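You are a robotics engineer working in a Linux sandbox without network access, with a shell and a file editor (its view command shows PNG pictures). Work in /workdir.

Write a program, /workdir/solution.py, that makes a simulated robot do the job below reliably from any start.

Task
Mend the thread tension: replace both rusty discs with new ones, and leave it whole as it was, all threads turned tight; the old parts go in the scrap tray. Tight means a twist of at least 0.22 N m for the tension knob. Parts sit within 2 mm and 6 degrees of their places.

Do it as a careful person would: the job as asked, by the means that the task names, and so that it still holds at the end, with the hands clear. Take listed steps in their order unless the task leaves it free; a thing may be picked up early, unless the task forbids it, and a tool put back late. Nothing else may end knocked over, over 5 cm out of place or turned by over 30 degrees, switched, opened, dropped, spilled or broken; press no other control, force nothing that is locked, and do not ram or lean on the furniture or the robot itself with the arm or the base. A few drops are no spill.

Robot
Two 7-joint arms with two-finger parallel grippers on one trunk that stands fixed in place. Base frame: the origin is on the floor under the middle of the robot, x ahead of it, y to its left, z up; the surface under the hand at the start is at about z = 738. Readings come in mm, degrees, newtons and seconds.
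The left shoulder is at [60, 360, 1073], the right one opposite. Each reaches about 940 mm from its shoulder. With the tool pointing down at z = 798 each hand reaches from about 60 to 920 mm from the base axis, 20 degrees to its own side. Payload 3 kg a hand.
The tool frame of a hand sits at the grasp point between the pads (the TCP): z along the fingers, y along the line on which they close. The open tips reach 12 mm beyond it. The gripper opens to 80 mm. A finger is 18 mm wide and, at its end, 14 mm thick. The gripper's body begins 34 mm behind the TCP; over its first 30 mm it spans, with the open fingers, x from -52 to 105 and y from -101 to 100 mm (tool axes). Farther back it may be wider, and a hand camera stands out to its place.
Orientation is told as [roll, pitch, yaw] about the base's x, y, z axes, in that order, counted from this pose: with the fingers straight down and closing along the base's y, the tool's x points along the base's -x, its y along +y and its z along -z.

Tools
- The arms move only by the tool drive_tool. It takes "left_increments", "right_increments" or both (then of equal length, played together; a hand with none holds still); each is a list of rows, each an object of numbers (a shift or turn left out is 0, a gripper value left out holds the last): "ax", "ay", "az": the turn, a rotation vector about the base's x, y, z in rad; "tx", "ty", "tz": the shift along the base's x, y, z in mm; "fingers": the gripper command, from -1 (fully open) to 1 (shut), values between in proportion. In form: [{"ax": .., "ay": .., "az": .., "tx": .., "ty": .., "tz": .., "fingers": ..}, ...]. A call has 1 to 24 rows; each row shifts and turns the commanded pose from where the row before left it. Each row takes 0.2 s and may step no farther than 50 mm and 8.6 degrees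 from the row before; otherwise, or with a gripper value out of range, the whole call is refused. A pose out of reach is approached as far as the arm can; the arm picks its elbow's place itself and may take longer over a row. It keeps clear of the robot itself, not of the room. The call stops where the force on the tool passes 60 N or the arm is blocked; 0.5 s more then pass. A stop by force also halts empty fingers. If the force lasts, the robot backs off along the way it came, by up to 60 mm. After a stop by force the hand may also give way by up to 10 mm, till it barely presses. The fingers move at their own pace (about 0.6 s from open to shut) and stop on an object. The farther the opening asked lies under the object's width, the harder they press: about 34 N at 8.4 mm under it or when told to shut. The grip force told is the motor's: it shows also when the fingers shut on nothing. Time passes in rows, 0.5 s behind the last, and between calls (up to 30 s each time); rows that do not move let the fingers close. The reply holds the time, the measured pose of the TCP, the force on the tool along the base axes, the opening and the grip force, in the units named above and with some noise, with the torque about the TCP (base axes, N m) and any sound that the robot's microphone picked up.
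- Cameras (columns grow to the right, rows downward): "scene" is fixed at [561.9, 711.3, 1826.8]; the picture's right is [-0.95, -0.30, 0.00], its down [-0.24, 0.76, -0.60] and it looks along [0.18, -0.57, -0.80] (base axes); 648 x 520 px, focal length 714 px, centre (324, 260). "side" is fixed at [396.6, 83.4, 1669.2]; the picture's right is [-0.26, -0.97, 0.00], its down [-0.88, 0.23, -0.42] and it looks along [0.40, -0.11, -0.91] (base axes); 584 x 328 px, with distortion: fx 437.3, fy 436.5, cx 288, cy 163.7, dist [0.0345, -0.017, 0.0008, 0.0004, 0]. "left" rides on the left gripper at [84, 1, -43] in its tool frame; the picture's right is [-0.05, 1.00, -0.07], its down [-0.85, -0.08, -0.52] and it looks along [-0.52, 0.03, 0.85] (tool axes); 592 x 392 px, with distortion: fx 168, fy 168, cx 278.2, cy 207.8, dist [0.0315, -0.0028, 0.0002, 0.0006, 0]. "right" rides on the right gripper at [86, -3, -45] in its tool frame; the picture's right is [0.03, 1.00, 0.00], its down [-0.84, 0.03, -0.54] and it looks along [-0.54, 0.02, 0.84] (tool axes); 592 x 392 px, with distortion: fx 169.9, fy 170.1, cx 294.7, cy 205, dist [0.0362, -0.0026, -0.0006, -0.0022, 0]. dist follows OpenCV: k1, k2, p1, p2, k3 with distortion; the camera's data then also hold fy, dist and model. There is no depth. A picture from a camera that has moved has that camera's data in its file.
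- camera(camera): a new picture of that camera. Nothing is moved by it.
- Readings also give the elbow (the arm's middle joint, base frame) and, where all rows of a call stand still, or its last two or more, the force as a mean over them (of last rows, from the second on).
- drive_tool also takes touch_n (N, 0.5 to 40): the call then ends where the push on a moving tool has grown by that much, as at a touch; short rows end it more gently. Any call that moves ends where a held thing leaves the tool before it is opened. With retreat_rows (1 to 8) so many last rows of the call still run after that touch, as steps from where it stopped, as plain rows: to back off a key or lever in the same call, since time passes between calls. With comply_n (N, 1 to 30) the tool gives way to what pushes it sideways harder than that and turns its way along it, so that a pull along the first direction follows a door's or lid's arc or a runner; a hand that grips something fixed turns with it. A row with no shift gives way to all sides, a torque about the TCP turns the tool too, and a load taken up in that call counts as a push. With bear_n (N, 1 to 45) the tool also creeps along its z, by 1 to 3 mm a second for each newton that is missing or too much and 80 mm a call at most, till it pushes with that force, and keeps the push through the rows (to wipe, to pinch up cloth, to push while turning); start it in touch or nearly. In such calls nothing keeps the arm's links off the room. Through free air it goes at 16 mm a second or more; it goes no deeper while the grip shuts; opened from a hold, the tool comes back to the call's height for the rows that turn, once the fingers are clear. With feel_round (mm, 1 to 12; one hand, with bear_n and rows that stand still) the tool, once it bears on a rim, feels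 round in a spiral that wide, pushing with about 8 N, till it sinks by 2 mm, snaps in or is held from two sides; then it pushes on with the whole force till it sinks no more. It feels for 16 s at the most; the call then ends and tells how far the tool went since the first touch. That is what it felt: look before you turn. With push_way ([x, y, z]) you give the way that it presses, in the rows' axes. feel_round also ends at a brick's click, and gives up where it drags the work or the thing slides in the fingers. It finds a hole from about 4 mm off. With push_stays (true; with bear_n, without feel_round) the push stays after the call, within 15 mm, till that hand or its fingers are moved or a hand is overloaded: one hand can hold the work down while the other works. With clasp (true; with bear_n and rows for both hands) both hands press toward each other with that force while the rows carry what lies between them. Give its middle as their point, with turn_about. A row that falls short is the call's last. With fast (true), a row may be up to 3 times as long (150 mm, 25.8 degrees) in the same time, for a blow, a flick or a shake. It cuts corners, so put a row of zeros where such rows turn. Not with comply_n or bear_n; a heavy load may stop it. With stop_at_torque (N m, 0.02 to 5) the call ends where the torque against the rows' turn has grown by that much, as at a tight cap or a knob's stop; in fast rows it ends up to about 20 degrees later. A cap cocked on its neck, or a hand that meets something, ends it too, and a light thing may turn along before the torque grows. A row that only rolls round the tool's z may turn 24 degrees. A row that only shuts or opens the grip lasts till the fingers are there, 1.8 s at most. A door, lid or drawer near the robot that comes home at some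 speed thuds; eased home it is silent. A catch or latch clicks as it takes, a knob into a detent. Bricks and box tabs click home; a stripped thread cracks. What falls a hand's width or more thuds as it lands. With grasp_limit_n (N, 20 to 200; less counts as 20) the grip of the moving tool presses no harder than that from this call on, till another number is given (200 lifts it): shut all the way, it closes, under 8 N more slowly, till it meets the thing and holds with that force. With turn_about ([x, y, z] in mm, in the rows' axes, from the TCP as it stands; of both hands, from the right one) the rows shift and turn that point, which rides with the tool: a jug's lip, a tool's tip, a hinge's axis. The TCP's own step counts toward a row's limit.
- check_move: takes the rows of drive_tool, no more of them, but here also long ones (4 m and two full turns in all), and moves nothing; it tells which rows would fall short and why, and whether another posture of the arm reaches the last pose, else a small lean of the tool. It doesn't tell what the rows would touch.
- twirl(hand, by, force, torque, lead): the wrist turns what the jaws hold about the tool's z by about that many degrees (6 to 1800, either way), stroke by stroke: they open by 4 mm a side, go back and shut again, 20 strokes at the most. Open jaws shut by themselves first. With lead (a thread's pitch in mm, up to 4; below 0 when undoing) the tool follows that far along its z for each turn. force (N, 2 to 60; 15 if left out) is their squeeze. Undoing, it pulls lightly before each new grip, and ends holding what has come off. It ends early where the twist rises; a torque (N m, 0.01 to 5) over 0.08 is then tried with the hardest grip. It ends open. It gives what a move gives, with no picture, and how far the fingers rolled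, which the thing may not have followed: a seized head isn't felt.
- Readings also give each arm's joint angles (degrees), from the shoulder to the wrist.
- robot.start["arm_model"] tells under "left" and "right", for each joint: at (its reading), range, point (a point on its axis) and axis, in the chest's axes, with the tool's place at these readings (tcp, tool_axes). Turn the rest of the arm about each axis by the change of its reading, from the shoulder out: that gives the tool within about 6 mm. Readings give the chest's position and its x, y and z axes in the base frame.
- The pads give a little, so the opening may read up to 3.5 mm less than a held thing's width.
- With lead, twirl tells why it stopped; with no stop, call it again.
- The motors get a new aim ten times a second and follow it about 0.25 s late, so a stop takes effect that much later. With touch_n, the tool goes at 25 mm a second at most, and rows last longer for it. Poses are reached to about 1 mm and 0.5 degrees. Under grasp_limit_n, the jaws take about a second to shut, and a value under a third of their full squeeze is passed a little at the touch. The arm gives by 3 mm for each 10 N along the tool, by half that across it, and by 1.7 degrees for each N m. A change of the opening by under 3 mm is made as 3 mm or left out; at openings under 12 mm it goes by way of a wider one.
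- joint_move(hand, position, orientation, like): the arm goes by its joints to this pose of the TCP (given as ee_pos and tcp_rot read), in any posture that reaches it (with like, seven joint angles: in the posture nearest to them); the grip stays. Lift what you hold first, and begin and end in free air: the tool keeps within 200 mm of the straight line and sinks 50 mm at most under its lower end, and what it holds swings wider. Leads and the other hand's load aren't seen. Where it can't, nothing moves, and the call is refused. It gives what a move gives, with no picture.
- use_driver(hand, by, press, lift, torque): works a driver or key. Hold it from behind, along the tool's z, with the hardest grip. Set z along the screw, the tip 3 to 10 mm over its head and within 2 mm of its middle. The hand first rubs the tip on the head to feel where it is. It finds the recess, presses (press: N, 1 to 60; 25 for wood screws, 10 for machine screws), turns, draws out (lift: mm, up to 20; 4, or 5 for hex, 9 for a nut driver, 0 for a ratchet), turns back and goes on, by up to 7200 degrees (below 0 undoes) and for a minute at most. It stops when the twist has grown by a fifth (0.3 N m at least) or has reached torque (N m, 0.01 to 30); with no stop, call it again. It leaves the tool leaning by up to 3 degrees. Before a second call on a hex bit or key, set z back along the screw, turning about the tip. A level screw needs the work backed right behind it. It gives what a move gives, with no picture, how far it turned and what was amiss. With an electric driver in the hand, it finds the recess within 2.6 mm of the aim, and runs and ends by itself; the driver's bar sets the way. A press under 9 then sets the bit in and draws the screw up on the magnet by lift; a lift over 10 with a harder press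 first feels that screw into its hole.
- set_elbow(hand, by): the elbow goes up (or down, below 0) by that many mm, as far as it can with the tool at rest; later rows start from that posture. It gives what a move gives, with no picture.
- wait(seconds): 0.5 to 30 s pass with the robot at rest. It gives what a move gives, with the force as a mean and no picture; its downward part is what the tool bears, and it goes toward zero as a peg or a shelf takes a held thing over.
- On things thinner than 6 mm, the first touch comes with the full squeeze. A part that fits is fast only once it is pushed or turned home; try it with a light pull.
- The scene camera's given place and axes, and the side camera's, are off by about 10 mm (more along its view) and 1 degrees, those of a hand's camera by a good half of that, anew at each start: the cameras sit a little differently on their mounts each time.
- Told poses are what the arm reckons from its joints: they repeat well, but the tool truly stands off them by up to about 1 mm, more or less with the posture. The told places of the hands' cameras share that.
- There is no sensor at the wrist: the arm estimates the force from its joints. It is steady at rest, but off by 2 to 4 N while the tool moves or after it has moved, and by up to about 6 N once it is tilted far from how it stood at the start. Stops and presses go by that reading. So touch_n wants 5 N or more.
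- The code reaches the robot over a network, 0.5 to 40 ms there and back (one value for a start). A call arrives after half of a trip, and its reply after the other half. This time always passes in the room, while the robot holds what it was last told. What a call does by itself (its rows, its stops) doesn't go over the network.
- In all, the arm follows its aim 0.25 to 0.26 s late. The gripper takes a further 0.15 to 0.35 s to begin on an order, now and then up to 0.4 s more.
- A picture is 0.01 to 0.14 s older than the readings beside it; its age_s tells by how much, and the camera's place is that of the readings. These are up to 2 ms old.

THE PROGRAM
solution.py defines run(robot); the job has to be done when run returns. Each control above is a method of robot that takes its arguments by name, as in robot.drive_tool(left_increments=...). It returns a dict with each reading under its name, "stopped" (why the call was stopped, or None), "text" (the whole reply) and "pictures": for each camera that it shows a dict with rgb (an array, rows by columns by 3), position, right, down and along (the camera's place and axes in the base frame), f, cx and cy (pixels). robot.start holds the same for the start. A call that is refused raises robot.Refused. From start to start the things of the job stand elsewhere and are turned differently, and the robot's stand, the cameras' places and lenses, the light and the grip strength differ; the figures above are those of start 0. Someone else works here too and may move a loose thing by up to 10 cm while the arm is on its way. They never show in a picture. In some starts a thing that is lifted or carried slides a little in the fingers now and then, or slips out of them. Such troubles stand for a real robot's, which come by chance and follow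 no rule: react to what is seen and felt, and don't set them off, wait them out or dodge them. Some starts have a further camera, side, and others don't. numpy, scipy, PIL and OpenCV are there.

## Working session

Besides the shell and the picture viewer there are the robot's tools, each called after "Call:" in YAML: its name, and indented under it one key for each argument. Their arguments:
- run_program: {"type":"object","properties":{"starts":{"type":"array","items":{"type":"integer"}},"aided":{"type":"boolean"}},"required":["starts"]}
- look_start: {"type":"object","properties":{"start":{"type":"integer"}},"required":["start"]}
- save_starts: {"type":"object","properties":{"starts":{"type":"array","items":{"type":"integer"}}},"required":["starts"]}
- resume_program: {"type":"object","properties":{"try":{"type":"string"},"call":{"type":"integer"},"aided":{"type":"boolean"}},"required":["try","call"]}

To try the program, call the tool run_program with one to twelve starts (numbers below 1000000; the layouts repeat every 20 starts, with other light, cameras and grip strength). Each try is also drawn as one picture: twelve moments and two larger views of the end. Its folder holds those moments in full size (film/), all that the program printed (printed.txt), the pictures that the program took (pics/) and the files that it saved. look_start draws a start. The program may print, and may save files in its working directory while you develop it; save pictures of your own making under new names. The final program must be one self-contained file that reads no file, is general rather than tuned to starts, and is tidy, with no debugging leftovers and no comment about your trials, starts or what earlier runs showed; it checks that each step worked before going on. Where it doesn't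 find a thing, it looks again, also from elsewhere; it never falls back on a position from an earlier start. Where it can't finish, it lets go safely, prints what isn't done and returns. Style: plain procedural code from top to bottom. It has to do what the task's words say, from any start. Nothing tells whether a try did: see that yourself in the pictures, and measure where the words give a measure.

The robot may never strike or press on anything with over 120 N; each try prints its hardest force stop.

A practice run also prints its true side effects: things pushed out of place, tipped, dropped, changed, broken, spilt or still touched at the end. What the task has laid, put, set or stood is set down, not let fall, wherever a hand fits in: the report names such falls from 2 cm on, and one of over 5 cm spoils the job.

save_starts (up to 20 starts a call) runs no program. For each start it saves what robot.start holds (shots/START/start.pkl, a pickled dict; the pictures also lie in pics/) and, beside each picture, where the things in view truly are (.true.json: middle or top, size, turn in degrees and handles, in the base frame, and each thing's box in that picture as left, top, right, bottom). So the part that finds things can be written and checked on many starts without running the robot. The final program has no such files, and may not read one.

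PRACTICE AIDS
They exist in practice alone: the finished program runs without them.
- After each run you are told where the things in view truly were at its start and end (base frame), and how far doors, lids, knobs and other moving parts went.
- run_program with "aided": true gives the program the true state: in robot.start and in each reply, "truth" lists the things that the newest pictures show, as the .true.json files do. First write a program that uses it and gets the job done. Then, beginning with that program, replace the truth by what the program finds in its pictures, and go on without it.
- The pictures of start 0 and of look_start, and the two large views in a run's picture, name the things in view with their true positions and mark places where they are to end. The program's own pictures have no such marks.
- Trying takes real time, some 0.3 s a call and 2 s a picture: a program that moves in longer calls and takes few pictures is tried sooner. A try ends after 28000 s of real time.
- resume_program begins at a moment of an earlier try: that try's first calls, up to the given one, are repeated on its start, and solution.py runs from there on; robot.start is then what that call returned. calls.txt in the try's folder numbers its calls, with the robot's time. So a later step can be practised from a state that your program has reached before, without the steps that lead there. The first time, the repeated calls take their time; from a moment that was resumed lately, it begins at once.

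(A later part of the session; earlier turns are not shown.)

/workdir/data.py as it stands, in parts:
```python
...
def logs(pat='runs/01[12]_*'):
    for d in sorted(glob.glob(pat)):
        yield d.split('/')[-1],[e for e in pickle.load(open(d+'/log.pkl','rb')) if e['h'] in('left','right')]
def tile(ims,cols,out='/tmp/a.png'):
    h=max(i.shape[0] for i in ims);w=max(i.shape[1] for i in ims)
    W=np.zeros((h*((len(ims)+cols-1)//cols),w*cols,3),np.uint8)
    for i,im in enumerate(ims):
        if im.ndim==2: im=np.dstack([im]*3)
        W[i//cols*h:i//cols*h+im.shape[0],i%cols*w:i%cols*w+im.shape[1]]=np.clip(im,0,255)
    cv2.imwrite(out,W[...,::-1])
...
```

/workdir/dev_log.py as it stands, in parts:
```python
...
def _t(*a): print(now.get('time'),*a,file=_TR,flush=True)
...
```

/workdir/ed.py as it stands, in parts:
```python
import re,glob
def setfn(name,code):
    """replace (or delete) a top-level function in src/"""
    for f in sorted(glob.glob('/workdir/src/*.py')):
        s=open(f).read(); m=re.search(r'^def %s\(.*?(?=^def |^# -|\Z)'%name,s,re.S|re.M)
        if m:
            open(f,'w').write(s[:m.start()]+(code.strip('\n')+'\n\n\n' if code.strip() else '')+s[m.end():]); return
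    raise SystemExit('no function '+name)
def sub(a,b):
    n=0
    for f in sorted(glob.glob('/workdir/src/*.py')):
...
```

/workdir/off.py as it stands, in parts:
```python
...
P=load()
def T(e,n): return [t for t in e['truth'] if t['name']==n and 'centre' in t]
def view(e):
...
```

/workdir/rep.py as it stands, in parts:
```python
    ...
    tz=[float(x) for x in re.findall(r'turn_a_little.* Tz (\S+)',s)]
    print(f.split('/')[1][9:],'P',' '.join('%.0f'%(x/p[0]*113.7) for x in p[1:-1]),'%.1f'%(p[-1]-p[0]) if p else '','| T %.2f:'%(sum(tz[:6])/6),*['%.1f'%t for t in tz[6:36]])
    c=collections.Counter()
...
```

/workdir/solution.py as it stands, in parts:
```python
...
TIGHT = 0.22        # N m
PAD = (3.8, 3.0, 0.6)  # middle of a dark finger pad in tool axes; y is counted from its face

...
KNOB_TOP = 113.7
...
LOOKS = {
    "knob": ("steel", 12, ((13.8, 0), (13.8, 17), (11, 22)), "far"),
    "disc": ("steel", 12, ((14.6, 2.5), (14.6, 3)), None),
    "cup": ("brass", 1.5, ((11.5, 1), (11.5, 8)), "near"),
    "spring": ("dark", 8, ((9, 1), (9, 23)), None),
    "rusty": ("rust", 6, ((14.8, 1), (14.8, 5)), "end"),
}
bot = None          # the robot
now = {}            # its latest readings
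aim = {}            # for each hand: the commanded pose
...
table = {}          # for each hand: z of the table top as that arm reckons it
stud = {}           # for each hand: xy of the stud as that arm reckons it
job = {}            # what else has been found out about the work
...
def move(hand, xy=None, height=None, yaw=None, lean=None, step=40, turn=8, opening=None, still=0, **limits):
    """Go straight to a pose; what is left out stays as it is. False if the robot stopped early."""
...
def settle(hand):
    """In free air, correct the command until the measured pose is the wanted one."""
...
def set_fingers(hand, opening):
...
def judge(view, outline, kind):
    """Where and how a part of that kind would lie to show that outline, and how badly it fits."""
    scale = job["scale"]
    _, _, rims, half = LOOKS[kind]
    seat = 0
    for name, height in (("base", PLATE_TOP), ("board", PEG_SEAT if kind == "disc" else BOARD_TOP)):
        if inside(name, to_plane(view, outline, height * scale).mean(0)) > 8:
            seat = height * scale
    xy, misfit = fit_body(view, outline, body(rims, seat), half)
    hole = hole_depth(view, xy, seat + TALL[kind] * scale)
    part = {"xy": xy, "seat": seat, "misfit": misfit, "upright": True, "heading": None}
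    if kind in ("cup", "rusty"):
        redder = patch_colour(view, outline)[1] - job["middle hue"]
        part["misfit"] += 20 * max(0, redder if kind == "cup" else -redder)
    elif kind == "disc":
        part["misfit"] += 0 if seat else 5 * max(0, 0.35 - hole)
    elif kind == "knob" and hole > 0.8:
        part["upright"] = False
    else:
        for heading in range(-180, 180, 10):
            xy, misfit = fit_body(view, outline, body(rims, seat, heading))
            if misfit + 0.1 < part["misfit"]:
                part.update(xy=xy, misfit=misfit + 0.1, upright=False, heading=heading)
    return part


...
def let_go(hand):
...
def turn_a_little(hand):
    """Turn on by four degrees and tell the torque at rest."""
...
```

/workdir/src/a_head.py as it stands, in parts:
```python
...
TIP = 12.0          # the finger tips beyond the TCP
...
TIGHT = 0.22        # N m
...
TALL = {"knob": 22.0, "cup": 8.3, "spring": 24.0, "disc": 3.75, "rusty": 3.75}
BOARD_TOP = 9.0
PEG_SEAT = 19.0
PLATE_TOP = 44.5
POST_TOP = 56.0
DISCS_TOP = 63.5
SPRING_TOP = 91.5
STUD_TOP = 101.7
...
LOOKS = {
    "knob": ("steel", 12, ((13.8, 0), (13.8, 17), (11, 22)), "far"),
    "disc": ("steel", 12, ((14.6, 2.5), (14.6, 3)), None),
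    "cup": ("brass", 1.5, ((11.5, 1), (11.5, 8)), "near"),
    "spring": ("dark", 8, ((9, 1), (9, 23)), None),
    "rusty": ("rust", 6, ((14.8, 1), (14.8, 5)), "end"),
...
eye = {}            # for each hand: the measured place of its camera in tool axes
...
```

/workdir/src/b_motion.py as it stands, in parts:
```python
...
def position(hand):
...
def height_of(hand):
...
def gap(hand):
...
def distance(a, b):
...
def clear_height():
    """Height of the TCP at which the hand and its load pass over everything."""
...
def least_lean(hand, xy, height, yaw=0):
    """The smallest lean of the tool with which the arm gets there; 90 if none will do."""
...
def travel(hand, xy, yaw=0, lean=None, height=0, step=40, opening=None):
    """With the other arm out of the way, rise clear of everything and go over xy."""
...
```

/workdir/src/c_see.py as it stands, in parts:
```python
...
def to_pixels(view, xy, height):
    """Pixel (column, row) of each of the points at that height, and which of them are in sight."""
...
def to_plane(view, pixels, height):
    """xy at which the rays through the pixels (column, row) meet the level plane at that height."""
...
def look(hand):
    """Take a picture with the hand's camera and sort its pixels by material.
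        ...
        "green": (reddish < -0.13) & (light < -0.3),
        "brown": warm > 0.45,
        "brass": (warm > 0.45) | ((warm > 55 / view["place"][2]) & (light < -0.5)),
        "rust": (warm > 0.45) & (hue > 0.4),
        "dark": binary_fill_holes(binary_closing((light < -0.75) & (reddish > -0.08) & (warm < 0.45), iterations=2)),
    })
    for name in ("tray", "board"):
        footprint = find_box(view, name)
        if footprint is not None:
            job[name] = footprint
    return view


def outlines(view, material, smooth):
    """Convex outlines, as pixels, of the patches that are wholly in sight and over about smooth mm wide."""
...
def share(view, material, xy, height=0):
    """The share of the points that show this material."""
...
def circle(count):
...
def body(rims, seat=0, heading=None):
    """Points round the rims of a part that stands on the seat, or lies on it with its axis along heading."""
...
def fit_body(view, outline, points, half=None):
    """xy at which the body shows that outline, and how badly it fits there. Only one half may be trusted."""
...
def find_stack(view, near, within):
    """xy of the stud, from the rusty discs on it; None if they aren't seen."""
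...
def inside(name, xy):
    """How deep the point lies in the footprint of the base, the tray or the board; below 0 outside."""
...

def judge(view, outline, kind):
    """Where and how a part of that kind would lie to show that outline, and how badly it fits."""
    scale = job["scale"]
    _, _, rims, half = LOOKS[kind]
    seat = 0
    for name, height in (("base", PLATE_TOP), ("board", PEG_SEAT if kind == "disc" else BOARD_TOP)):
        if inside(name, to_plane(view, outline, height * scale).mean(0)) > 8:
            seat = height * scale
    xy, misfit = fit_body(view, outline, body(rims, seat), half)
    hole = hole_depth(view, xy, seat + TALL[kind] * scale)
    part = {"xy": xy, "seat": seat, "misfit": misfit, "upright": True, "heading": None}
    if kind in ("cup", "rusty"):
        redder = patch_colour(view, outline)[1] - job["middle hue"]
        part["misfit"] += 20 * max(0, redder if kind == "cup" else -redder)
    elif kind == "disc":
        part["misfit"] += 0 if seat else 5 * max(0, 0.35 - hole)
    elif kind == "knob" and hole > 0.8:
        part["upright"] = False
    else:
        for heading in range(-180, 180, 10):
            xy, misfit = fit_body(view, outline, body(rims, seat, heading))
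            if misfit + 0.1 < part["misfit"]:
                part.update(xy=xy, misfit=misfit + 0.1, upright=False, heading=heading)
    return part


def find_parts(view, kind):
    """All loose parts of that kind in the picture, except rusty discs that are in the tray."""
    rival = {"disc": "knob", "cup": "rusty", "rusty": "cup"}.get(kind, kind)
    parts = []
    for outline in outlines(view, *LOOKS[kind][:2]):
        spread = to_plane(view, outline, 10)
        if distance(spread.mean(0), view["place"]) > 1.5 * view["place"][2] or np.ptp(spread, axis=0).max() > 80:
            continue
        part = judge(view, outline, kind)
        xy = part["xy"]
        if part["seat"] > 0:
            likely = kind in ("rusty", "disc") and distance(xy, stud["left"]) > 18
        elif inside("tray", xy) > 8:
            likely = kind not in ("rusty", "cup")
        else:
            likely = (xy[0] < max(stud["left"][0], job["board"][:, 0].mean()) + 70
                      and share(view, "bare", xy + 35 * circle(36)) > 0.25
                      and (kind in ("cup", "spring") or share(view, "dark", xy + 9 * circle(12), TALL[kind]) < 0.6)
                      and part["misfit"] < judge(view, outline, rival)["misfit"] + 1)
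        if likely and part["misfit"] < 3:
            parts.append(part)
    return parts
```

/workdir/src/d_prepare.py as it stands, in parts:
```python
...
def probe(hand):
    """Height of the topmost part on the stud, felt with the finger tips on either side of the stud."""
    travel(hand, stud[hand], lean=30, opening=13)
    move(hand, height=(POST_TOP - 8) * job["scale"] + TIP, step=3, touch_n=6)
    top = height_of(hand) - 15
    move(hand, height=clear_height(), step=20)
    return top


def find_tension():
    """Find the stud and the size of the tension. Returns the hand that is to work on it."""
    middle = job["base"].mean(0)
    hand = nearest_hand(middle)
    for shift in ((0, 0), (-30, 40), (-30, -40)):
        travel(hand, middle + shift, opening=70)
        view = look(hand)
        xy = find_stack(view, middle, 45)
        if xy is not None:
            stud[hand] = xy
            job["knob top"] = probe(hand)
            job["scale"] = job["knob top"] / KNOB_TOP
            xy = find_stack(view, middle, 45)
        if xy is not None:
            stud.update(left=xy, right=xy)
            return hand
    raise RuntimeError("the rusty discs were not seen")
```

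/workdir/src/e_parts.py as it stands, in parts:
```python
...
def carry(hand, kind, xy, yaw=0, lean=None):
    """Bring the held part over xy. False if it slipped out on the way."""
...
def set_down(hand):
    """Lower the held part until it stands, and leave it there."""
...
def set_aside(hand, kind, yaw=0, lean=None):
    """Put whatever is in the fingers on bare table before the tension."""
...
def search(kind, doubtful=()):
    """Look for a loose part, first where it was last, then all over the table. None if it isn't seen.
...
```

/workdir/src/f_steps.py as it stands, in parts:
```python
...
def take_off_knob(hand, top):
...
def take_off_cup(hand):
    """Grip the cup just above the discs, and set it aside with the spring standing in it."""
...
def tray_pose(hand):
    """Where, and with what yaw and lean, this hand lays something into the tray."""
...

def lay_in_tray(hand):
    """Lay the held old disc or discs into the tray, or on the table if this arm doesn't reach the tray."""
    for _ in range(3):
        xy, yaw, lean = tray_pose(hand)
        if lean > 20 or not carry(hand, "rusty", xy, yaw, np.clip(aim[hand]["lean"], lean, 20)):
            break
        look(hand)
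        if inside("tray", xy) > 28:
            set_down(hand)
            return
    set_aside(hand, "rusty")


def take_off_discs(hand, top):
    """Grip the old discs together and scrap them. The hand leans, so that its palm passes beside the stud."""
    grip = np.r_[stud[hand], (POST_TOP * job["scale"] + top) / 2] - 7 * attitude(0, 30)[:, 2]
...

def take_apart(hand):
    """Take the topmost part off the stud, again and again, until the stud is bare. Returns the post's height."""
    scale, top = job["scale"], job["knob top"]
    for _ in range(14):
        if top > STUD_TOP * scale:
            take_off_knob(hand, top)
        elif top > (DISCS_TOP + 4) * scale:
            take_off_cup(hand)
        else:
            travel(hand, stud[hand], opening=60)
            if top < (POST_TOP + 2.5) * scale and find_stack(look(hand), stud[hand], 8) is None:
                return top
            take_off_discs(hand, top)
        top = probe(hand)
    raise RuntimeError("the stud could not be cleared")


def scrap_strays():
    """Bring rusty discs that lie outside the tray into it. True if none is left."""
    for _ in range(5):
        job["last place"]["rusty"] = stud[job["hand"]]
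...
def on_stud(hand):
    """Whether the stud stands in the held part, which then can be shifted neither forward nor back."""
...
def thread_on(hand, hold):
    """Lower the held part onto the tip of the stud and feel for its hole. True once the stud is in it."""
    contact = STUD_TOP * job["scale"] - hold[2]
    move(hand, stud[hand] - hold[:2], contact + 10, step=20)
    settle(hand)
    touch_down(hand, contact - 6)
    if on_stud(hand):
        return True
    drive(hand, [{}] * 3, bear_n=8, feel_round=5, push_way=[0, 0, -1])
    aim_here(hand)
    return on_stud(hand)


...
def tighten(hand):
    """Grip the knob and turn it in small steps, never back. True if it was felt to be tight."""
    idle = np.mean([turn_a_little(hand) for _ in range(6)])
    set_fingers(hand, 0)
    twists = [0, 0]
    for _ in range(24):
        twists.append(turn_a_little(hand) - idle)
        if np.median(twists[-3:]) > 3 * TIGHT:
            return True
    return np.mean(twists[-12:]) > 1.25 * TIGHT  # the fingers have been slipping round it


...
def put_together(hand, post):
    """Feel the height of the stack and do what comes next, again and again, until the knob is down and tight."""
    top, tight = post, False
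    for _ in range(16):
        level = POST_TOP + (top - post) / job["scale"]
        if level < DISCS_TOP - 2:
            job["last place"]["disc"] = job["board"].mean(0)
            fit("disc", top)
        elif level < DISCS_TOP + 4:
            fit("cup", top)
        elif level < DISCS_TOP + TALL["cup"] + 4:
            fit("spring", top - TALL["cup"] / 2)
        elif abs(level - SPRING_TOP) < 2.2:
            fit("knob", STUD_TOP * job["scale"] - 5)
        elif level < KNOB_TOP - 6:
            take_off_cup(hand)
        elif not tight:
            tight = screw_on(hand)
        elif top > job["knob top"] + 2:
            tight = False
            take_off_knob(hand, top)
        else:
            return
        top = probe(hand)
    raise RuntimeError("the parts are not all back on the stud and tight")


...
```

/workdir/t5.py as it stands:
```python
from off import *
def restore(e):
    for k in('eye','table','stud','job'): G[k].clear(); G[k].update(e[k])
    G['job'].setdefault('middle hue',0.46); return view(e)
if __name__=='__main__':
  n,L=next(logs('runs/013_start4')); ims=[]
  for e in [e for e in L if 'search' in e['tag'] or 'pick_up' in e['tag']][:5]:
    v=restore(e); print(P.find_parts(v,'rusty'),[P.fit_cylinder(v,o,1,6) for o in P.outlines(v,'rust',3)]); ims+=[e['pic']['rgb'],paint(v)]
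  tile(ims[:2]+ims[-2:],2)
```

```bash
cd /workdir && for s in 34 40 43 46 47; do echo "== $s"; python - <<E
import re
o=''
for l in open('runs/018_start$s/trace.txt'):
    if 'turn_a_little' in l: m=re.search(r'Tz (\S+) g (\S+)',l); o+=' %d'%round(float(m[1])*10)
    elif '* tighten' in l: print(o,l.split()[-1]); o=''
    elif re.search(r' screw_on<put_together 18',l): o+='S' if 'STOP' in l else '.'
E
done | head -40; grep -B3 -A14 '^340.1' runs/018_start48/trace.txt | cut -c1-230
```

```text
== 34
.......S -4 -1 -1 -1 -3 -2 -1 -2 -1 -2 -3 -3 -3 -2 -3 -3 -2 -2 -3 -2 -3 -2 -1 -2 -1 -2 -2 -2 -3 -3 False
.....S -4 -4 -4 -3 -3 -3 1 0 2 1 3 3 4 5 True
== 40
...........S 1 1 2 0 0 0 5 5 3 4 1 2 6 4 7 8 5 6 5 2 1 2 1 5 6 5 6 3 2 1 False
S 1 1 1 1 1 0 2 2 6 4 7 5 3 3 3 2 7 7 6 2 5 2 2 2 8 7 4 3 4 4 True
== 43
........S -1 0 0 -1 -2 -2 -2 1 -2 -1 -1 -1 0 -2 -3 0 -2 0 -1 -3 -1 -3 -2 -2 -2 -1 0 0 0 1 False
.S -1 -1 0 0 2 -1 4 5 6 6 6 8 True
== 46
..........S 0 -1 -1 -1 -1 -1 1 1 0 0 2 3 3 3 1 4 2 2 1 2 1 4 4 3 3 1 2 0 2 3 True
== 47
..........S 0 0 0 0 -1 0 -2 4 6 4 2 5 4 -1 0 -1 1 3 5 2 1 3 3 -2 2 6 3 1 0 0 False
S -1 -1 0 -1 1 0 0 1 -2 2 5 4 3 1 3 0 -1 5 5 2 2 2 -2 1 -1 5 5 1 2 3 False
S 0 0 0 0 0 -1 3 2 0 -2 4 5 2 3 3 0 0 0 4 5 2 4 3 -2 1 0 3 3 2 2 False
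S -1 -1 0 0 0 -1 2 0 3 0 3 6 2 3 2 0 0 0 3 4 3 3 1 1 -1 -3 3 5 2 3 False
S 0 0 0 -1 -1 -1 4 0 0 1 -2 3 4 3 3 2 1 0 -2 4 4 3 2 1 2 0 2 5 3 3 False
S -1 0 0 -1 -1 -1 3 0 0 2 -2 1 4 2 1 2 1 2 0 3 5 4 3 1 2 0 -4 3 3 2 False
S 0 0 0 -1 0 0 2 2 2 0 0 -2 2 5 3 0 3 2 1 0 5 3 2 1 3 1 0 -1 5 2 False
S -1 -1 0 1 0 -1 5 3 4 2 -1 1 2 4 4 2 1 -1 2 0 2 4 4 3 2 2 0 0 3 5 False
S -1 -1 0 -1 -1 0 3 1 3 3 2 0 -1 3 4 4 1 0 1 -1 0 5 4 3 3 1 -1 0 1 5 False
. 0 -1 0 0 -1 -1 3 5 4 1 3 1 1 1 2 2 2 1 2 1 0 0 3 4 3 2 2 0 -2 4 False
S -1 -1 0 0 -1 0 1 5 1 3 1 -1 1 -1 5 5 4 0 0 -1 -2 -3 3 2 1 2 1 -1 -1 2 False
S -1 -2 -1 -1 0 0 -2 1 4 1 3 -2 0 -1 1 4 3 3 3 0 -1 -1 2 4 2 1 1 -1 1 3 False
S -1 0 -1 0 0 -1 -1 1 3 1 3 0 1 0 -1 3 4 2 1 0 -2 -2 2 4 4 2 0 -1 0 0 False
S 0 -1 -1 0 0 0 -2 2 5 2 2 1 3 0 -2 4 2 3 -1 1 1 0 1 2 4 4 2 2 -1 -1 False
S -1 -1 0 -1 -1 0 -2 -1 4 4 2 3 0 1 -2 2 4 2 3 3 -2 -1 -4 3 4 3 1 2 -1 -2 False
S 0 0 -1 -1 -1 0 -4 -2 3 1 2 3 2 1 -2 -3 3 4 4 1 -1 1 -3 3 3 2 1 1 -1 -2 False
S -1 0 -1 0 0 -1 -1 -2 1 5 0 3 3 1 0 1 3 3 3 3 2 2 -2 1 4 4 3 0 1 0 False
S 0 0 0 -2 -1 0 1 -2 2 2 5 3 3 0 1 -1 2 5 3 3 2 1 -2 -3 4 3 3 4 2 1 False
S -1 -2 -1 0 -2 -1 1 -1 -1 4 5 3 0 3 0 0 3 6 3 4 0 3 -1 -2 2 4 4 2 3 0 True
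334.3 * fetch (disc, {left:0 right:0}) -> (right, [ -0.1   0.  -10.4])
336.1   r travel<carry<fit 6 [ 781.7 -187.5  159.1] e [ 0.1 -0.3  0.4] [0.1, -0.1, -0.2] F [0.7, -0.5, 1.0] Tz -0.1 g 31.3
339.0   r travel<carry<fit 12 [720.9  26.7 158.7] e [ 0.  -0.9  0. ] [0.0, -0.1, -0.2] F [-0.4, -1.6, 3.2] Tz 0.06 g 31.3
340.1   r thread_on<fit<put_together 2 [720.7  27.8 130.8] e [-0.3  0.2 -0.3] [-0.1, 0.0, -0.2] F [0.9, -0.7, 1.2] Tz -0.04 g 21.4 STOP stopped in row 2 (right hand): the held thing left the tool; the comma
341.8   r touch_down<thread_on<fit 8 [720.7  27.9 123.9] e [0.  0.1 8.8] [-0.1, 0.0, -0.2] F [0.6, -1.4, 3.2] Tz 0.09 g 0.0 STOP stopped in row 6 (right hand): the force on the tool changed by as muc
342.7   r on_stud<thread_on<fit 2 [722.9  28.  124.1] e [-0.3  0.1 -0.3] [-0.1, 0.0, -0.2] F [-1.3, -1.6, 2.9] Tz -0.23 g 0.0
343.6   r on_stud<thread_on<fit 2 [718.2  27.5 124.4] e [ 0.  -0.4  0. ] [-0.1, 0.0, -0.2] F [1.3, -1.6, 1.9] Tz -0.1 g 0.0
344.3   r on_stud<thread_on<fit 1 [719.4  27.8 124.3] e [-1.1 -0.1 -0.1] [-0.1, 0.0, -0.2] F [0.3, -2.2, 2.4] Tz 0.0 g 0.0
344.3 * on_stud (right) -> False
356.4   r thread_on<fit<put_together 3 [710.8  24.6 123.9] e [-9.8 -3.3 -0.5] [-0.1, -0.8, -0.8] F [2.0, -10.1, 10.3] Tz -0.04 g 0.0 the right tool went since the first touch: [-9.6, -2.9, -0.1]
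357.3   r on_stud<thread_on<fit 2 [711.1  25.5 123.8] e [-2.2  0.9 -0.6] [-0.1, -0.3, -1.0] F [-4.7, -9.6, 10.0] Tz -0.07 g 0.0
358.4   r on_stud<thread_on<fit 2 [705.5  27.5 118.9] e [-2.8  2.9 -5.5] [0.1, -0.2, -0.8] F [0.3, -2.2, 1.5] Tz 0.04 g 0.0
359.1   r on_stud<thread_on<fit 1 [705.5  27.6 118.9] e [-2.8  3.  -5.5] [0.1, -0.2, -0.8] F [0.2, -2.2, 1.3] Tz 0.06 g 0.0
359.1 * on_stud (right) -> False
359.1 * thread_on (right, [ -0.1   0.  -10.4]) -> False
360.6   r set_fingers<let_go<lift_off 3 [705.5  27.6 118.9] e [-2.8  3.  -5.5] [0.1, -0.2, -0.8] F [0.2, -2.2, 1.3] Tz 0.05 g 32.0
361.5   r let_go<lift_off<fit 2 [705.1  27.5 153.7] e [-3.2  2.9 -5. ] [0.1, -0.2, -0.8] F [1.9, -0.6, 2.1] Tz 0.04 g 32.0
361.5 * lift_off (right, 158.70) -> False
```

```bash
cd /workdir && T=$(grep -m1 -E ' screw_on<put_together 18.*STOP' runs/018_start47/trace.txt | cut -d' ' -f1); echo $T; grep -B5 "^$T" runs/018_start47/trace.txt | cut -c1-150;  awk -v t=$T '{print}' runs/018_start47/calls.txt | grep -n -B6 " $T" | cut -c1-100; tail -1 runs/018_start47/trace.txt;  grep -E '\* (find_parts.*knob.*\{xy|plan_grip.*knob|pick_up.*knob)|# pic.*look_closely' runs/018_start47/trace.txt | sed -E 's/\(\{view\}, /(/; s/seat:0 //g; s/misfit/mf/g; s/look_closely.*(n_knob[^ ]*).*/\1/; s/(plan_grip|pick_up).*->/\1/' | tail -26 | cut -c1-130
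```

```text
736.3
727.0   r set_fingers<screw_on<put_together 3 [ 741.2 -100.6  115.2] e [-0.3 -0.1  0.8] [-0.1, -0.2, -90.0] F [-1.4, -2.6, 1.1] Tz 0.02 g 42.3
727.8   r screw_on<put_together 1 [ 741.2 -100.6  116.8] e [-0.3 -0.1  0.4] [-0.1, -0.2, -89.9] F [1.0, -1.9, 2.4] Tz -0.12 g 42.3
730.2   r screw_on<put_together 9 [ 741.2 -100.8  117. ] e [-0.3 -0.3  0.6] [-0.1, -0.1, 90.2] F [-0.9, 0.1, 1.6] Tz -0.1 g 42.3
731.7   r set_fingers<screw_on<put_together 3 [ 741.6 -100.7  117.1] e [ 0.1 -0.2  0.7] [-0.2, -0.1, 90.1] F [0.2, 1.0, 1.7] Tz -0.03 g 30.4
732.5   r screw_on<put_together 1 [ 741.6 -100.7  117.1] e [ 0.1 -0.2  2.2] [-0.2, -0.1, 90.1] F [-2.3, 0.0, 4.5] Tz -0.02 g 30.4
736.3   r screw_on<put_together 18 [ 741.5 -100.4  116.7] e [-0.   0.   2.3] [0.0, 0.0, -60.7] F [1.8, -0.7, 4.6] Tz -0.44 g 30.4 STOP stopped in row 
435-435 725.7 s drive_tool
436-436 727.0 s drive_tool
437-437 727.8 s drive_tool
438-438 730.2 s drive_tool
439-439 731.7 s drive_tool
440-440 732.5 s drive_tool
441:441 736.3 s drive_tool
1655.6 * end {scale:1.10 knob top:125.20} {left:[ 83.3  -3.4 -35.7] right:[ 88.2   4.6 -48.9]} {left:735.10 right:734.60} {right:[ 741.5 -100.5] left:[ 741.5 -100.5]}
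428.6 * pick_up [  2.6   0.  -19.1]
449.6 * find_parts (knob) -> ({xy:[554.4 -32.7] mf:1.11 upright:True heading:None})
452.6 # pic 25 right n_knob[550,-28,751]90
452.6 * find_parts (knob) -> ({xy:[551.9 -31.4] mf:1.11 upright:True heading:None})
452.6 * plan_grip 0
464.7 * pick_up None
466.0 * find_parts (knob) -> ({xy:[606.1  34.9] mf:0.64 upright:True heading:None})
469.2 # pic 27 right n_knob[605,38,751]90
469.2 * find_parts (knob) -> ({xy:[606.7  35.2] mf:1.23 upright:False heading:0})
469.2 * plan_grip 0
478.6 * pick_up [  2.5   0.  -18.8]
500.4 * find_parts (knob) -> ({xy:[558.1 -27.8] mf:0.63 upright:True heading:None})
503.4 # pic 30 right n_knob[556,-24,746]180
503.4 * find_parts (knob) -> ({xy:[558.4 -27. ] mf:0.58 upright:False heading:None})
503.4 * plan_grip 0
512.8 * pick_up [  2.3   0.  -19.3]
533.3 * find_parts (knob) -> ({xy:[558.9 -26.7] mf:1.03 upright:True heading:None})
537.0 # pic 33 right n_knob[555,-22,751]90
537.0 * find_parts (knob) -> ({xy:[556.5 -24.8] mf:0.98 upright:False heading:110})
537.0 * plan_grip -70
548.1 * pick_up [  1.7   0.  -19. ]
570.2 * find_parts (knob) -> ({xy:[552.7 -18.9] mf:0.52 upright:True heading:None})
573.2 # pic 36 right n_knob[552,-15,746]
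573.2 * find_parts (knob) -> ({xy:[553.5 -18. ] mf:0.30 upright:True heading:None})
573.2 * plan_grip 0
582.5 * pick_up [  0.2   0.  -16.6]
```

```bash
cd /workdir && cat > dev_tight.py <<'E'
def mend():
    hand='right'; table.update(left=735.1,right=734.6); stud[hand]=np.array([741.5,-100.5]); job['scale']=1.10
    height=(KNOB_TOP-8)*1.1
    def yaw():
        bot.camera('scene'); return [t['yaw'] for t in _truth if t['name']=='tension knob']
    def yaw2():
        bot.camera(hand); return [int(t['yaw']) for t in _truth if t['name']=='tension knob']
    for rep in range(2):
        set_fingers(hand,44); move(hand,stud[hand],height,lean=0); move(hand,yaw=90,turn=20); settle(hand)
        idle=np.mean([turn_a_little(hand) for _ in range(6)]); set_fingers(hand,0); o=[str(yaw2())]
        for _ in range(22):
            t=turn_a_little(hand)-idle; o.append('%.2f%s'%(t,yaw2()))
        print(*o)
    o=[]
    for _ in range(10):
        move(hand,yaw=aim[hand]['yaw']+2,still=2); o.append('%.2f%s'%(now[hand+'_torque'][2]-idle,yaw2()))
    print('back',*o); let_go(hand)
E
cat src/*.py dev_log.py dev_tight.py > solution.py
```

```text
(no output)
```

Call:
resume_program:
  try: "018_start47"
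  call: 441
  aided: true

```text
start 47: the program ran to its end; ended at 834 s after 136 calls; force stops 0; side effects: none; picture: runs/019_start47/film.png
truly, at the start (base frame, mm): tension disc middle [723.0, 148.0, 757.0], turned -58.0 degrees; tension disc middle [697.0, 216.0, 757.0], turned 120.0 degrees; spring cup middle [742.0, -100.0, 809.0], turned -91.0 degrees; tension spring middle [742.0, -100.0, 822.0], turned -91.0 degrees; tension knob middle [742.0, -100.0, 848.0], turned -118.0 degrees; rusty disc middle [742.0, -100.0, 798.0], turned -91.0 degrees; rusty disc middle [742.0, -100.0, 802.0], turned -91.0 degrees; scrap tray top [626.0, -252.0, 738.0], turned 52.0 degrees; scrap tray middle [626.0, -252.0, 747.0], turned 52.0 degrees; peg board middle [709.0, 182.0, 749.0], turned 111.0 degrees
truly, at the end (base frame, mm): tension disc middle [742.0, -100.0, 802.0], turned -59.0 degrees; tension disc middle [742.0, -100.0, 798.0], turned 120.0 degrees; spring cup middle [742.0, -100.0, 809.0], turned -92.0 degrees; tension spring middle [742.0, -100.0, 822.0], turned -92.0 degrees; tension knob middle [742.0, -100.0, 847.0], turned 10.0 degrees; rusty disc middle [633.0, -259.0, 740.0], turned -91.0 degrees; rusty disc middle [633.0, -259.0, 745.0], turned -92.0 degrees; scrap tray top [626.0, -252.0, 738.0], turned 52.0 degrees; scrap tray middle [626.0, -252.0, 747.0], turned 52.0 degrees
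[14] -0.05[14] 0.30[14] 0.43[11] 0.26[8] 0.15[6] 0.38[6] 0.26[6] 0.36[6] 0.11[6] -0.12[6] 0.09[6] 0.53[6] 0.27[5] 0.40[5] 0.20[5] 0.18[5] 0.01[5] -0.24[5] 0.27[5] 0.33[5] 0.21[5] 0.16[5]
[5] 0.09[4] 0.28[4] 0.09[4] 0.41[4] 0.69[4] 0.64[4] 0.39[4] 0.43[4] 0.22[4] 0.06[4] -0.02[4] 0.49[4] 0.55[4] 0.53[3] 0.46[3] 0.34[3] 0.17[3] 0.09[3] -0.12[3] 0.39[3] 0.51[3] 0.16[3]
back 0.03[3] 0.01[3] 0.27[3] -0.15[3] -0.20[3] -0.46[3] -0.62[4] -0.21[6] -0.57[8] -0.58[10]
```

```bash
cd /workdir && c(){ sed -E 's/ e \[[^]]*\]//; s/Tz \S+ //; s/<take_apart//; s/stopped in row/r/; s/ +/ /g' | cut -c1-190; }; grep -E 'take_off_discs' runs/018_start40/trace.txt | head -8 | c; echo; grep -E 'take_off_cup' runs/018_start51/trace.txt | head -8 | c; echo; grep -E 'lay_in_tray' runs/018_start48/trace.txt | c; cat > t13.py <<'E'
from t5 import *
ims=[]
for n,L in logs('runs/018*'):
    o=[]
    for i,e in enumerate(L):
        if e['tag'].startswith('lay_in'):
            b=e['job']['tray'].mean(0); v=restore(e); t=T(e,'scrap tray')[0]['centre'][:2]; o+=[b-t,P.job['tray'].mean(0)-t]
            if n[-2:] in('48','50'): ims.append(lab(e['pic']['rgb'][:330],n))
        if 'scrap_strays' in e['tag']:
            v=restore(e)
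            for p in P.find_parts(v,'rusty'):
                o+=[i,p['xy'],'%.1f %.1f'%(p['seat'],p['misfit'])]; im=e['pic']['rgb'].copy(); cv2.circle(im,tuple(map(int,P.to_pixels(v,p['xy'][None],p['seat'])[0][0])),20,(255,0,0))
                if len(o)<7: ims.append(lab(im[:330],n))
    print(n[9:],*o)
tile(ims,2)
E
python t13.py
```

```text
245.1 l travel<take_off_discs 7 [766.7 14.1 149.1] [0.3, -29.9, -0.3] F [3.9, 2.1, -1.6] g 40.8
249.1 l take_off_discs 17 [766.8 14.1 65.6] [0.3, -29.9, -0.3] F [2.7, 3.2, -0.2] g 40.8
250.6 l set_fingers<take_off_discs 3 [766.8 14.1 65.6] [0.3, -29.9, -0.3] F [2.8, 3.2, -0.3] g 29.2
254.5 l lift_off<take_off_discs 17 [766.2 13.7 148.9] [0.3, -29.9, -0.3] F [2.7, 3.0, -4.1] g 29.2
257.2 # pic 9 left lay_in_tray<take_off_discs n_disc[782,-177,759] n_disc[790,-243,759] ng_cup[580,15,742] spring[580,14,754] n_knob[581,94,749] y_disc[765,199,880]10 y_disc[766,199,883]10 p
258.8 l set_down<lay_in_tray<take_off_discs 5 [762.7 198.6 55.4] [0.2, -19.8, -0.1] F [1.9, 1.9, -1.4] g 29.2

217.4 l travel<take_off_cup 7 [782. 101.3 162.8] [0.1, 0.0, 0.0] F [-2.2, -0.9, 1.5] g 40.0
218.1 l settle<travel<take_off_cup 1 [782.5 100.6 162.7] [0.1, 0.1, 0.0] F [-2.5, -1.2, 1.1] g 40.0
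221.8 l take_off_cup 16 [782.6 100.6 84.7] [0.1, 0.0, 0.0] F [-1.1, -0.3, 2.8] g 40.0
223.3 l set_fingers<take_off_cup 3 [782.6 100.5 84.9] [0.1, 0.0, 0.0] F [-1.1, -0.6, 3.2] g 27.8
227.1 l lift_off<take_off_cup 16 [782.5 100.8 163.4] [0.1, 0.0, 0.0] F [-0.8, -0.1, -0.1] g 27.8
228.2 l set_fingers<set_aside<take_off_cup 3 [782.5 100.8 163. ] [0.1, 0.0, 0.0] F [-0.7, 0.0, -0.2] g 27.8
230.7 # pic 8 left set_aside<take_off_cup n_disc[792,-107,761] n_disc[773,-179,761] ng_cup[593,101,893] spring[594,101,906] n_knob[593,181,749] y_disc[783,101,803] y_disc[783,101,807] p_tray
233.2 l set_down<set_aside<take_off_cup 6 [592.5 100.3 54.3] [0.1, 0.0, 0.0] F [-3.0, 1.4, 0.6] g 27.8

279.1 l travel<carry<lay_in_tray 14 [755. 294.9 159.2] [-0.1, -20.0, 0.3] F [0.2, -0.6, -0.1] g 32.0
279.1 # pic 9 left lay_in_tray<take_off_discs n_disc[803,-117,770] n_disc[781,-186,770] ng_cup[531,28,752] spring[531,28,765] n_knob[532,108,759] y_disc[757,295,899]10 y_disc[758,295,903]10 
280.9 l set_down<lay_in_tray<take_off_discs 6 [755.1 295. 55.8] [0.0, -20.1, 0.3] F [1.3, -0.1, 0.9] g 32.0
284.5 l touch_down<set_down<lay_in_tray 24 [755.6 294.7 31.9] [0.1, -20.1, 0.2] F [0.7, 0.3, 0.9] g 32.0 STOP r 15 (left hand): the force on the tool changed by as muc
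287.9 l let_go<set_down<lay_in_tray 7 [754.8 295.1 157.5] [0.1, -20.1, 0.2] F [0.6, 0.1, 1.2] g 43.9
34 [-1.   4.3] [-1.   4.3]
40 [1.5 1.4] [1.5 1.4]
41 [-6.2 -7.4] [-6.2 -7.4]
42 [ -2.2 -10.2] [ 8.1 -0.6]
43 [-0.1 -1. ] [ 2.1 -1.2] 15 [ 366.8 -377.4] 0.0 1.4 22 [ 369.3 -374.4] 0.0 2.6 29 [ 370.4 -375.3] 0.0 1.9
44 [8.7 9. ] [8.7 9. ]
46 [ 2.1 -4.9] [4.3 0.2] 16 [ 585.3 -206.9] 9.1 2.3
47 [ 5.2 -7.5] [ 5.2 -7.5]
48 [16.3 12.3] [16.3 12.3]
49 [  3.1 -14.6] [3.2 0.4] 14 [638.6 -28.3] 9.4 2.7
50 [ 7.7 22.9] [ 7.7 22.9]
51 [ 4.4 -0.5] [4.2 1.6]
```

View /tmp/a.png

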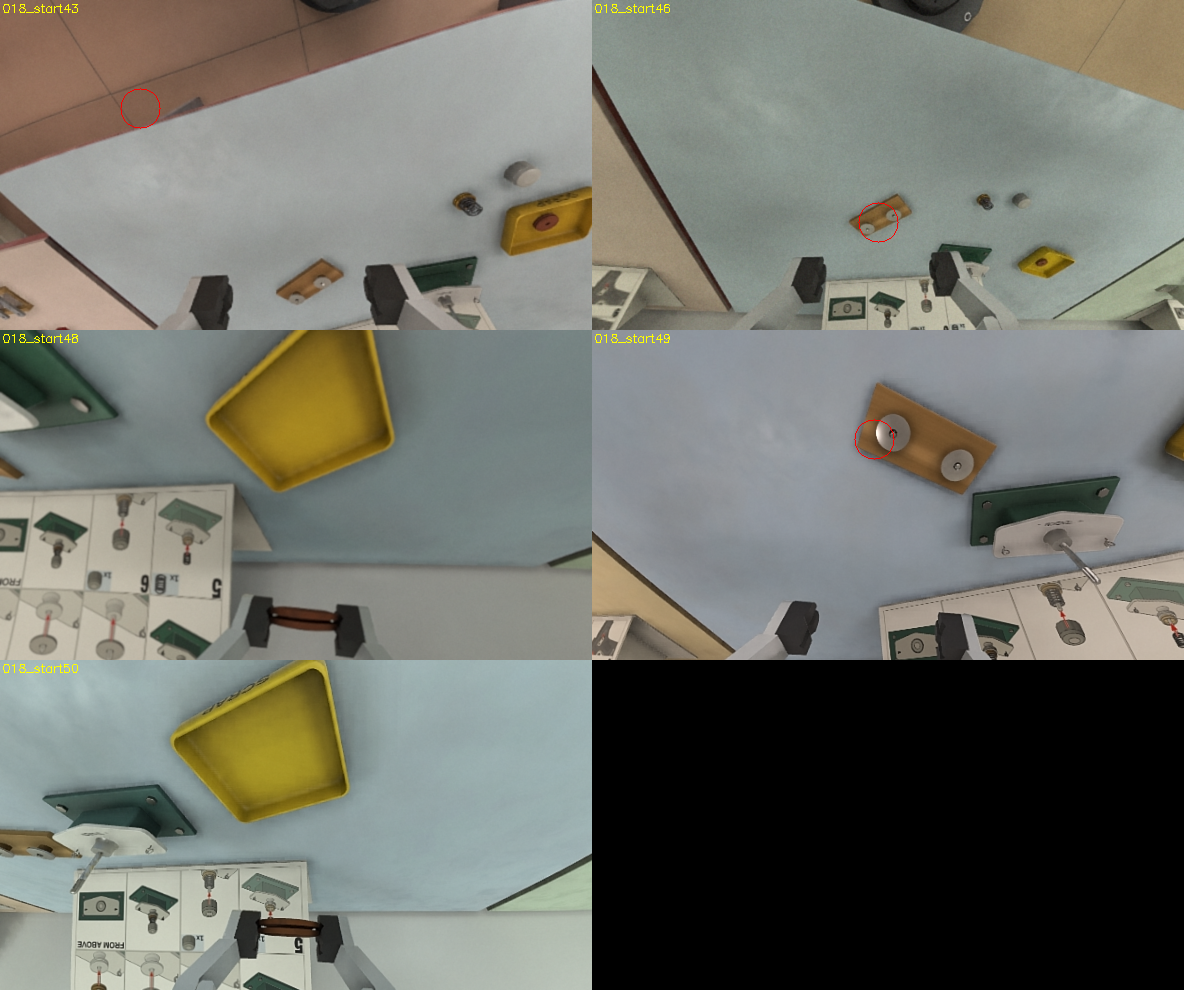

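```bash
cd /workdir && cat > e6.py <<'E'
from ed import *
setfn('touch_down','''
def touch_down(hand, height, step=2):
    """Sink slowly, at most to height. True if something was met; as the force is noisy, it must be met twice."""
    met = np.inf
    while not move(hand, height=height, step=step, touch_n=6):
        if met - height_of(hand) < 1.5:
            return True
        met = height_of(hand)
        move(hand, height=met + 7)
    return False
''')
sub('''    move(hand, height=(POST_TOP - 8) * job["scale"] + TIP, step=3, touch_n=6)
''','''    touch_down(hand, (POST_TOP - 8) * job["scale"] + TIP, step=3)
''')
sub('''        if footprint is not None:
            job[name] = footprint
''','''        if footprint is not None and (name not in job or distance(footprint.mean(0), place) < view["place"][2]):
            job[name] = footprint
''')
sub('''    seat = 0
    for name, height in (("base", PLATE_TOP), ("board", PEG_SEAT if kind == "disc" else BOARD_TOP)):
        if inside(name, to_plane(view, outline, height * scale).mean(0)) > 8:
            seat = height * scale
''','''    name, height = ("board", PEG_SEAT * scale) if kind == "disc" else ("base", PLATE_TOP * scale)
    seat = height if inside(name, to_plane(view, outline, height).mean(0)) > 5 else 0
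''')
sub('BOARD_TOP = 9.0\n','')
sub('''            likely = (xy[0] < max(stud["left"][0], job["board"][:, 0].mean()) + 70
                      and share(view, "bare", xy + 35 * circle(36)) > 0.25
''','''            likely = (on_table(view, xy)
''')
sub('''def judge(view''','''def on_table(view, xy):
    """Whether a thing seen at xy has table round it, rather than floor, board or leaflet."""
    around = [p for p in xy + 35 * circle(36) if all(inside(name, p) < -12 for name in ("base", "tray", "board"))]
    if len(around) < 4 or xy[0] > max(job[name][:, 0].max() for name in ("base", "tray", "board")) + 20:
        return False
    return inside("board", xy) < 0 and share(view, "bare", around) > 0.5


def judge(view''')
setfn('lay_in_tray','''
def lay_in_tray(hand):
    """Lay the held old disc or discs into the tray, or on the table if this arm doesn't reach the tray."""
    grip_lean = aim[hand]["lean"]
    for _ in range(3):
        seen_at, _, lean = tray_pose(hand)
        if lean > 20 or not carry(hand, "rusty", seen_at, lean=least_lean(hand, seen_at, clear_height())):
            break
        look(hand)
        xy, yaw, lean = tray_pose(hand)
        if lean <= 20 and distance(xy, seen_at) < 30 and carry(hand, "rusty", xy, yaw, np.clip(grip_lean, lean, 20)):
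            set_down(hand)
            return
    set_aside(hand, "rusty")
''')
sub('''    move(hand, stud[hand] - hold[:2], contact + 10, step=20)
    settle(hand)
    touch_down(hand, contact - 6)
    if on_stud(hand):
''','''    move(hand, stud[hand] - hold[:2], contact + 10, step=20)
    settle(hand)
    if gap(hand) > 12:
        touch_down(hand, contact - 6)
    if gap(hand) < 12:
        return False
    if on_stud(hand):
''')
sub('''    return np.mean(twists[-12:]) > 1.25 * TIGHT  # the fingers have been slipping round it''',
'''    return np.percentile(twists, 80) > 1.4 * TIGHT  # slipping fingers still drive it at each of its corners''')
sub('POST_TOP = 56.0\nDISCS_TOP = 63.5\nSPRING_TOP = 91.5','POST_TOP = 56.3\nDISCS_TOP = 63.7\nSPRING_TOP = 91.9')
setfn('take_apart','''
def take_apart(hand):
    """Take the topmost part off the stud, again and again, until the stud is bare. Returns the post's height."""
    top = KNOB_TOP * job["scale"]
    for _ in range(14):
        level = top / job["scale"]
        if abs(level - SPRING_TOP) < 4:
            job["scale"] = top / SPRING_TOP  # surer than the knob, which may have sat short of tight
        if level > STUD_TOP:
            take_off_knob(hand, top)
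        elif level > DISCS_TOP + 4:
            take_off_cup(hand)
        else:
            travel(hand, stud[hand], opening=60)
            if level < POST_TOP + 2 and find_stack(look(hand), stud[hand], 8) is None:
                return top
            take_off_discs(hand, top)
        top = probe(hand)
    raise RuntimeError("the stud could not be cleared")
''')
sub('''            job["knob top"] = probe(hand)
            job["scale"] = job["knob top"] / KNOB_TOP
''','''            job["scale"] = probe(hand) / KNOB_TOP
''')
sub('elif top > job["knob top"] + 2:','elif level > KNOB_TOP + 2:')
E
python e6.py; grep -B9 -m1 'pick_up.*None$' runs/018_start51/trace.txt | sed -E 's/ e \[[^]]*\]//; s/Tz \S+ //; s/look_closely.*(n_knob[^ ]*).*/\1/; s/ +/ /g' | cut -c1-150
cat > t14.py <<'E'
# close-look errors (vision minus truth, corrected for the arm's own offset as seen at the stud) and pose margins
from t5 import *
import collections
np.set_printoptions(precision=2)
R=collections.defaultdict(list); ims=[]
NAME=dict(knob='tension knob',disc='tension disc',cup='spring cup',spring='tension spring',rusty='rusty disc')
for pat in sys.argv[1:]:
  for n,L in logs(pat):
    st=[T(e,'rusty disc')[0]['centre'][:2] for e in L if e['tag'].startswith('find_tension') and T(e,'rusty disc')]
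    if not st: continue
    for i,e in enumerate(L):
        if not e['tag'].startswith('look_closely'): continue
        v=restore(e); h=e['h']; p=P.position(h)
        for k in NAME:
            c=p[:2]-((P.eye[h][0]-28,0) if k in('knob','spring') else (0,0))
            for t in T(e,NAME[k]):
                if P.distance(t['centre'],c)>12 or P.distance(t['centre'],st[0])<12: continue
                F=[f for f in P.find_parts(v,k) if P.distance(f['xy'],t['centre'])<15]
                if not F: print('miss',n,i,k); continue
                f=F[0]; m=0
                if k in('knob','spring'):
                    o=min(P.outlines(v,*P.LOOKS[k][:2]),key=lambda o:P.distance(P.to_plane(v,o,10).mean(0),c)); r=P.LOOKS[k][2]
                    up=P.fit_body(v,o,P.body(r))[1]; ly=min(P.fit_body(v,o,P.body(r,0,a))[1] for a in range(0,360,10)); m=ly-up
                    if f['upright']!=(t['tilt']<20 or(k=='spring' and t['tilt']>160)): print('pose',n,i,k,t['tilt'],f['heading'],round(up,2),round(ly,2))
                R[k,round(t['tilt']/90)*90 if k in('knob','spring') else h==P.job['hand']].append([*(f['xy']-t['centre'][:2]-(P.stud[h]-st[0])),f['misfit'],m])
for k in sorted(R):
    a=np.array(R[k]); print(*k,len(a),'e',a[:,:2].mean(0),a[:,:2].std(0),'max',abs(a[:,:2]).max(0),'mf',np.percentile(a[:,2],[0,50,100]),'ly-up',np.percentile(a[:,3],[0,50,100]))
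E
python t14.py 'runs/018*'
```

```text
478.8 * plan_grip (left, {view}, knob, {xy:[595.7 182. ] seat:0 misfit:0.34 upright:True heading:None}, ()) -> 0
479.8 l pick_up<fetch<fit 2 [595.6 182.5 104.8] [0.1, -0.1, 0.1] F [-0.8, 1.2, -0.6] g 46.1
480.7 l pick_up<fetch<fit 2 [595.3 182. 51.6] [0.1, 0.1, 0.1] F [-1.9, -0.2, 2.3] g 46.1
482.4 l pick_up<fetch<fit 6 [595.6 182.4 21.6] [0.1, 0.1, 0.1] F [-3.3, -1.5, 2.2] g 46.1
484.2 l touch_down<pick_up<fetch 11 [595.4 182.1 11.8] [0.1, 0.1, 0.1] F [-2.8, -0.6, 2.4] g 46.1 STOP stopped in row 7 (left hand): the force on the 
485.0 l pick_up<fetch<fit 1 [595.2 182. 17.1] [0.1, 0.1, 0.1] F [-2.9, -0.1, 2.4] g 46.1
486.5 l set_fingers<pick_up<fetch 3 [595.1 182. 17. ] [0.1, 0.1, 0.1] F [-2.8, -0.1, 2.5] g 0.0
488.0 l set_fingers<let_go<pick_up 3 [595.1 182. 17. ] [0.1, 0.1, 0.1] F [-2.8, -0.1, 2.4] g 32.0
490.1 l let_go<pick_up<fetch 8 [595.1 181.8 162.7] [0.1, 0.1, 0.1] F [-3.4, -0.4, 0.8] g 32.0
490.1 * pick_up (left, knob, {xy:[595.7 182. ] seat:0 misfit:0.34 upright:True heading:None}, 0, 0) -> None
pose 018_start47 25 knob 90 None 1.11 1.06
cup True 12 e [-0.01 -0.37] [0.85 0.68] max [1.53 1.46] mf [0.19 0.35 0.52] ly-up [0. 0. 0.]
disc False 19 e [ 0.71 -0.35] [0.78 0.64] max [2.29 1.2 ] mf [0.3  0.52 1.08] ly-up [0. 0. 0.]
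disc True 5 e [ 0.59 -0.23] [0.38 0.28] max [1.09 0.51] mf [0.3  0.36 0.94] ly-up [0. 0. 0.]
knob 0 13 e [ 1.75 -0.11] [0.63 1.08] max [2.73 2.58] mf [0.2  0.39 0.75] ly-up [1.27 1.44 1.58]
knob 90 3 e [ 2.12 -2.55] [0.15 0.26] max [2.31 2.91] mf [0.98 1.11 1.23] ly-up [-0.42 -0.29 -0.05]
knob 180 2 e [ 2.56 -2.51] [0.25 0.  ] max [2.81 2.51] mf [0.56 0.57 0.58] ly-up [0.79 0.82 0.86]
```

```bash
cd /workdir && cat > e7.py <<'E'
from ed import *
sub('PAD = (3.8, 3.0, 0.6)','PAD = (6.1, 3.0, -1.9)')
sub('((13.8, 0), (13.8, 17), (11, 22))','((14, 0), (14, 17), (11.5, 22))')
sub('((14.6, 2.5), (14.6, 3))','((15, 2.5), (15, 3))')
sub('((11.5, 1), (11.5, 8))','((11.8, 1), (11.8, 8))')
sub('((14.8, 1), (14.8, 5))','((15, 1), (15, 5))')
sub('''            if misfit + 0.1 < part["misfit"]:
                part.update(xy=xy, misfit=misfit + 0.1, upright=False, heading=heading)''','''            if 0.65 * misfit < part["misfit"]:  # a lying part fits its model less well
                part.update(xy=xy, misfit=0.65 * misfit, upright=False, heading=heading)''')
E
python e7.py; cat > dev_drop.py <<'E'
_rng=np.random.default_rng(); _left=[_NDROPS]; _count=[None]
_lift=lift_off
def lift_off(hand,height):
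    _count[0]=int(_rng.integers(3,34)) if _left[0] and gap(hand)>12 and _rng.random()<_CHANCE else None
    return _lift(hand,height)
_drive0=drive
def drive(hand,rows,**lim):
    if _count[0] is not None and (any(r.get('fingers',1)<1 for r in rows) or 'bear_n' in lim or lim.get('touch_n')==6): _count[0]=None
    if _count[0] is not None:
        k=_count[0]
        if k<min(len(rows),20):
            _count[0]=None; _left[0]-=1; _t('* DROP left the tool',k,len(rows))
            rows=[dict(r) for r in rows[:k+2]]+[{},{},{}]; rows[k]['fingers']=1-(gap(hand)+8)/40
            _drive0(hand,rows); _drive0(hand,[{'fingers':1},{}]); return False
        _count[0]-=min(len(rows),20)
    return _drive0(hand,rows,**lim)
E
(cat src/*.py dev_log.py; echo '_NDROPS=3;_CHANCE=0.5'; cat dev_drop.py) > solution.py
python - <<'E'
s=open('/workdir/rep.py').read()
s=s.replace(""",'| T %.2f:'%(sum(tz[:6])/6),*['%.1f'%t for t in tz[6:36]])""",""",'| T',len(tz),*['%.1f'%t for t in tz[-5:]])""")
open('/workdir/rep.py','w').write(s)
E
```

```text
(no output)
```

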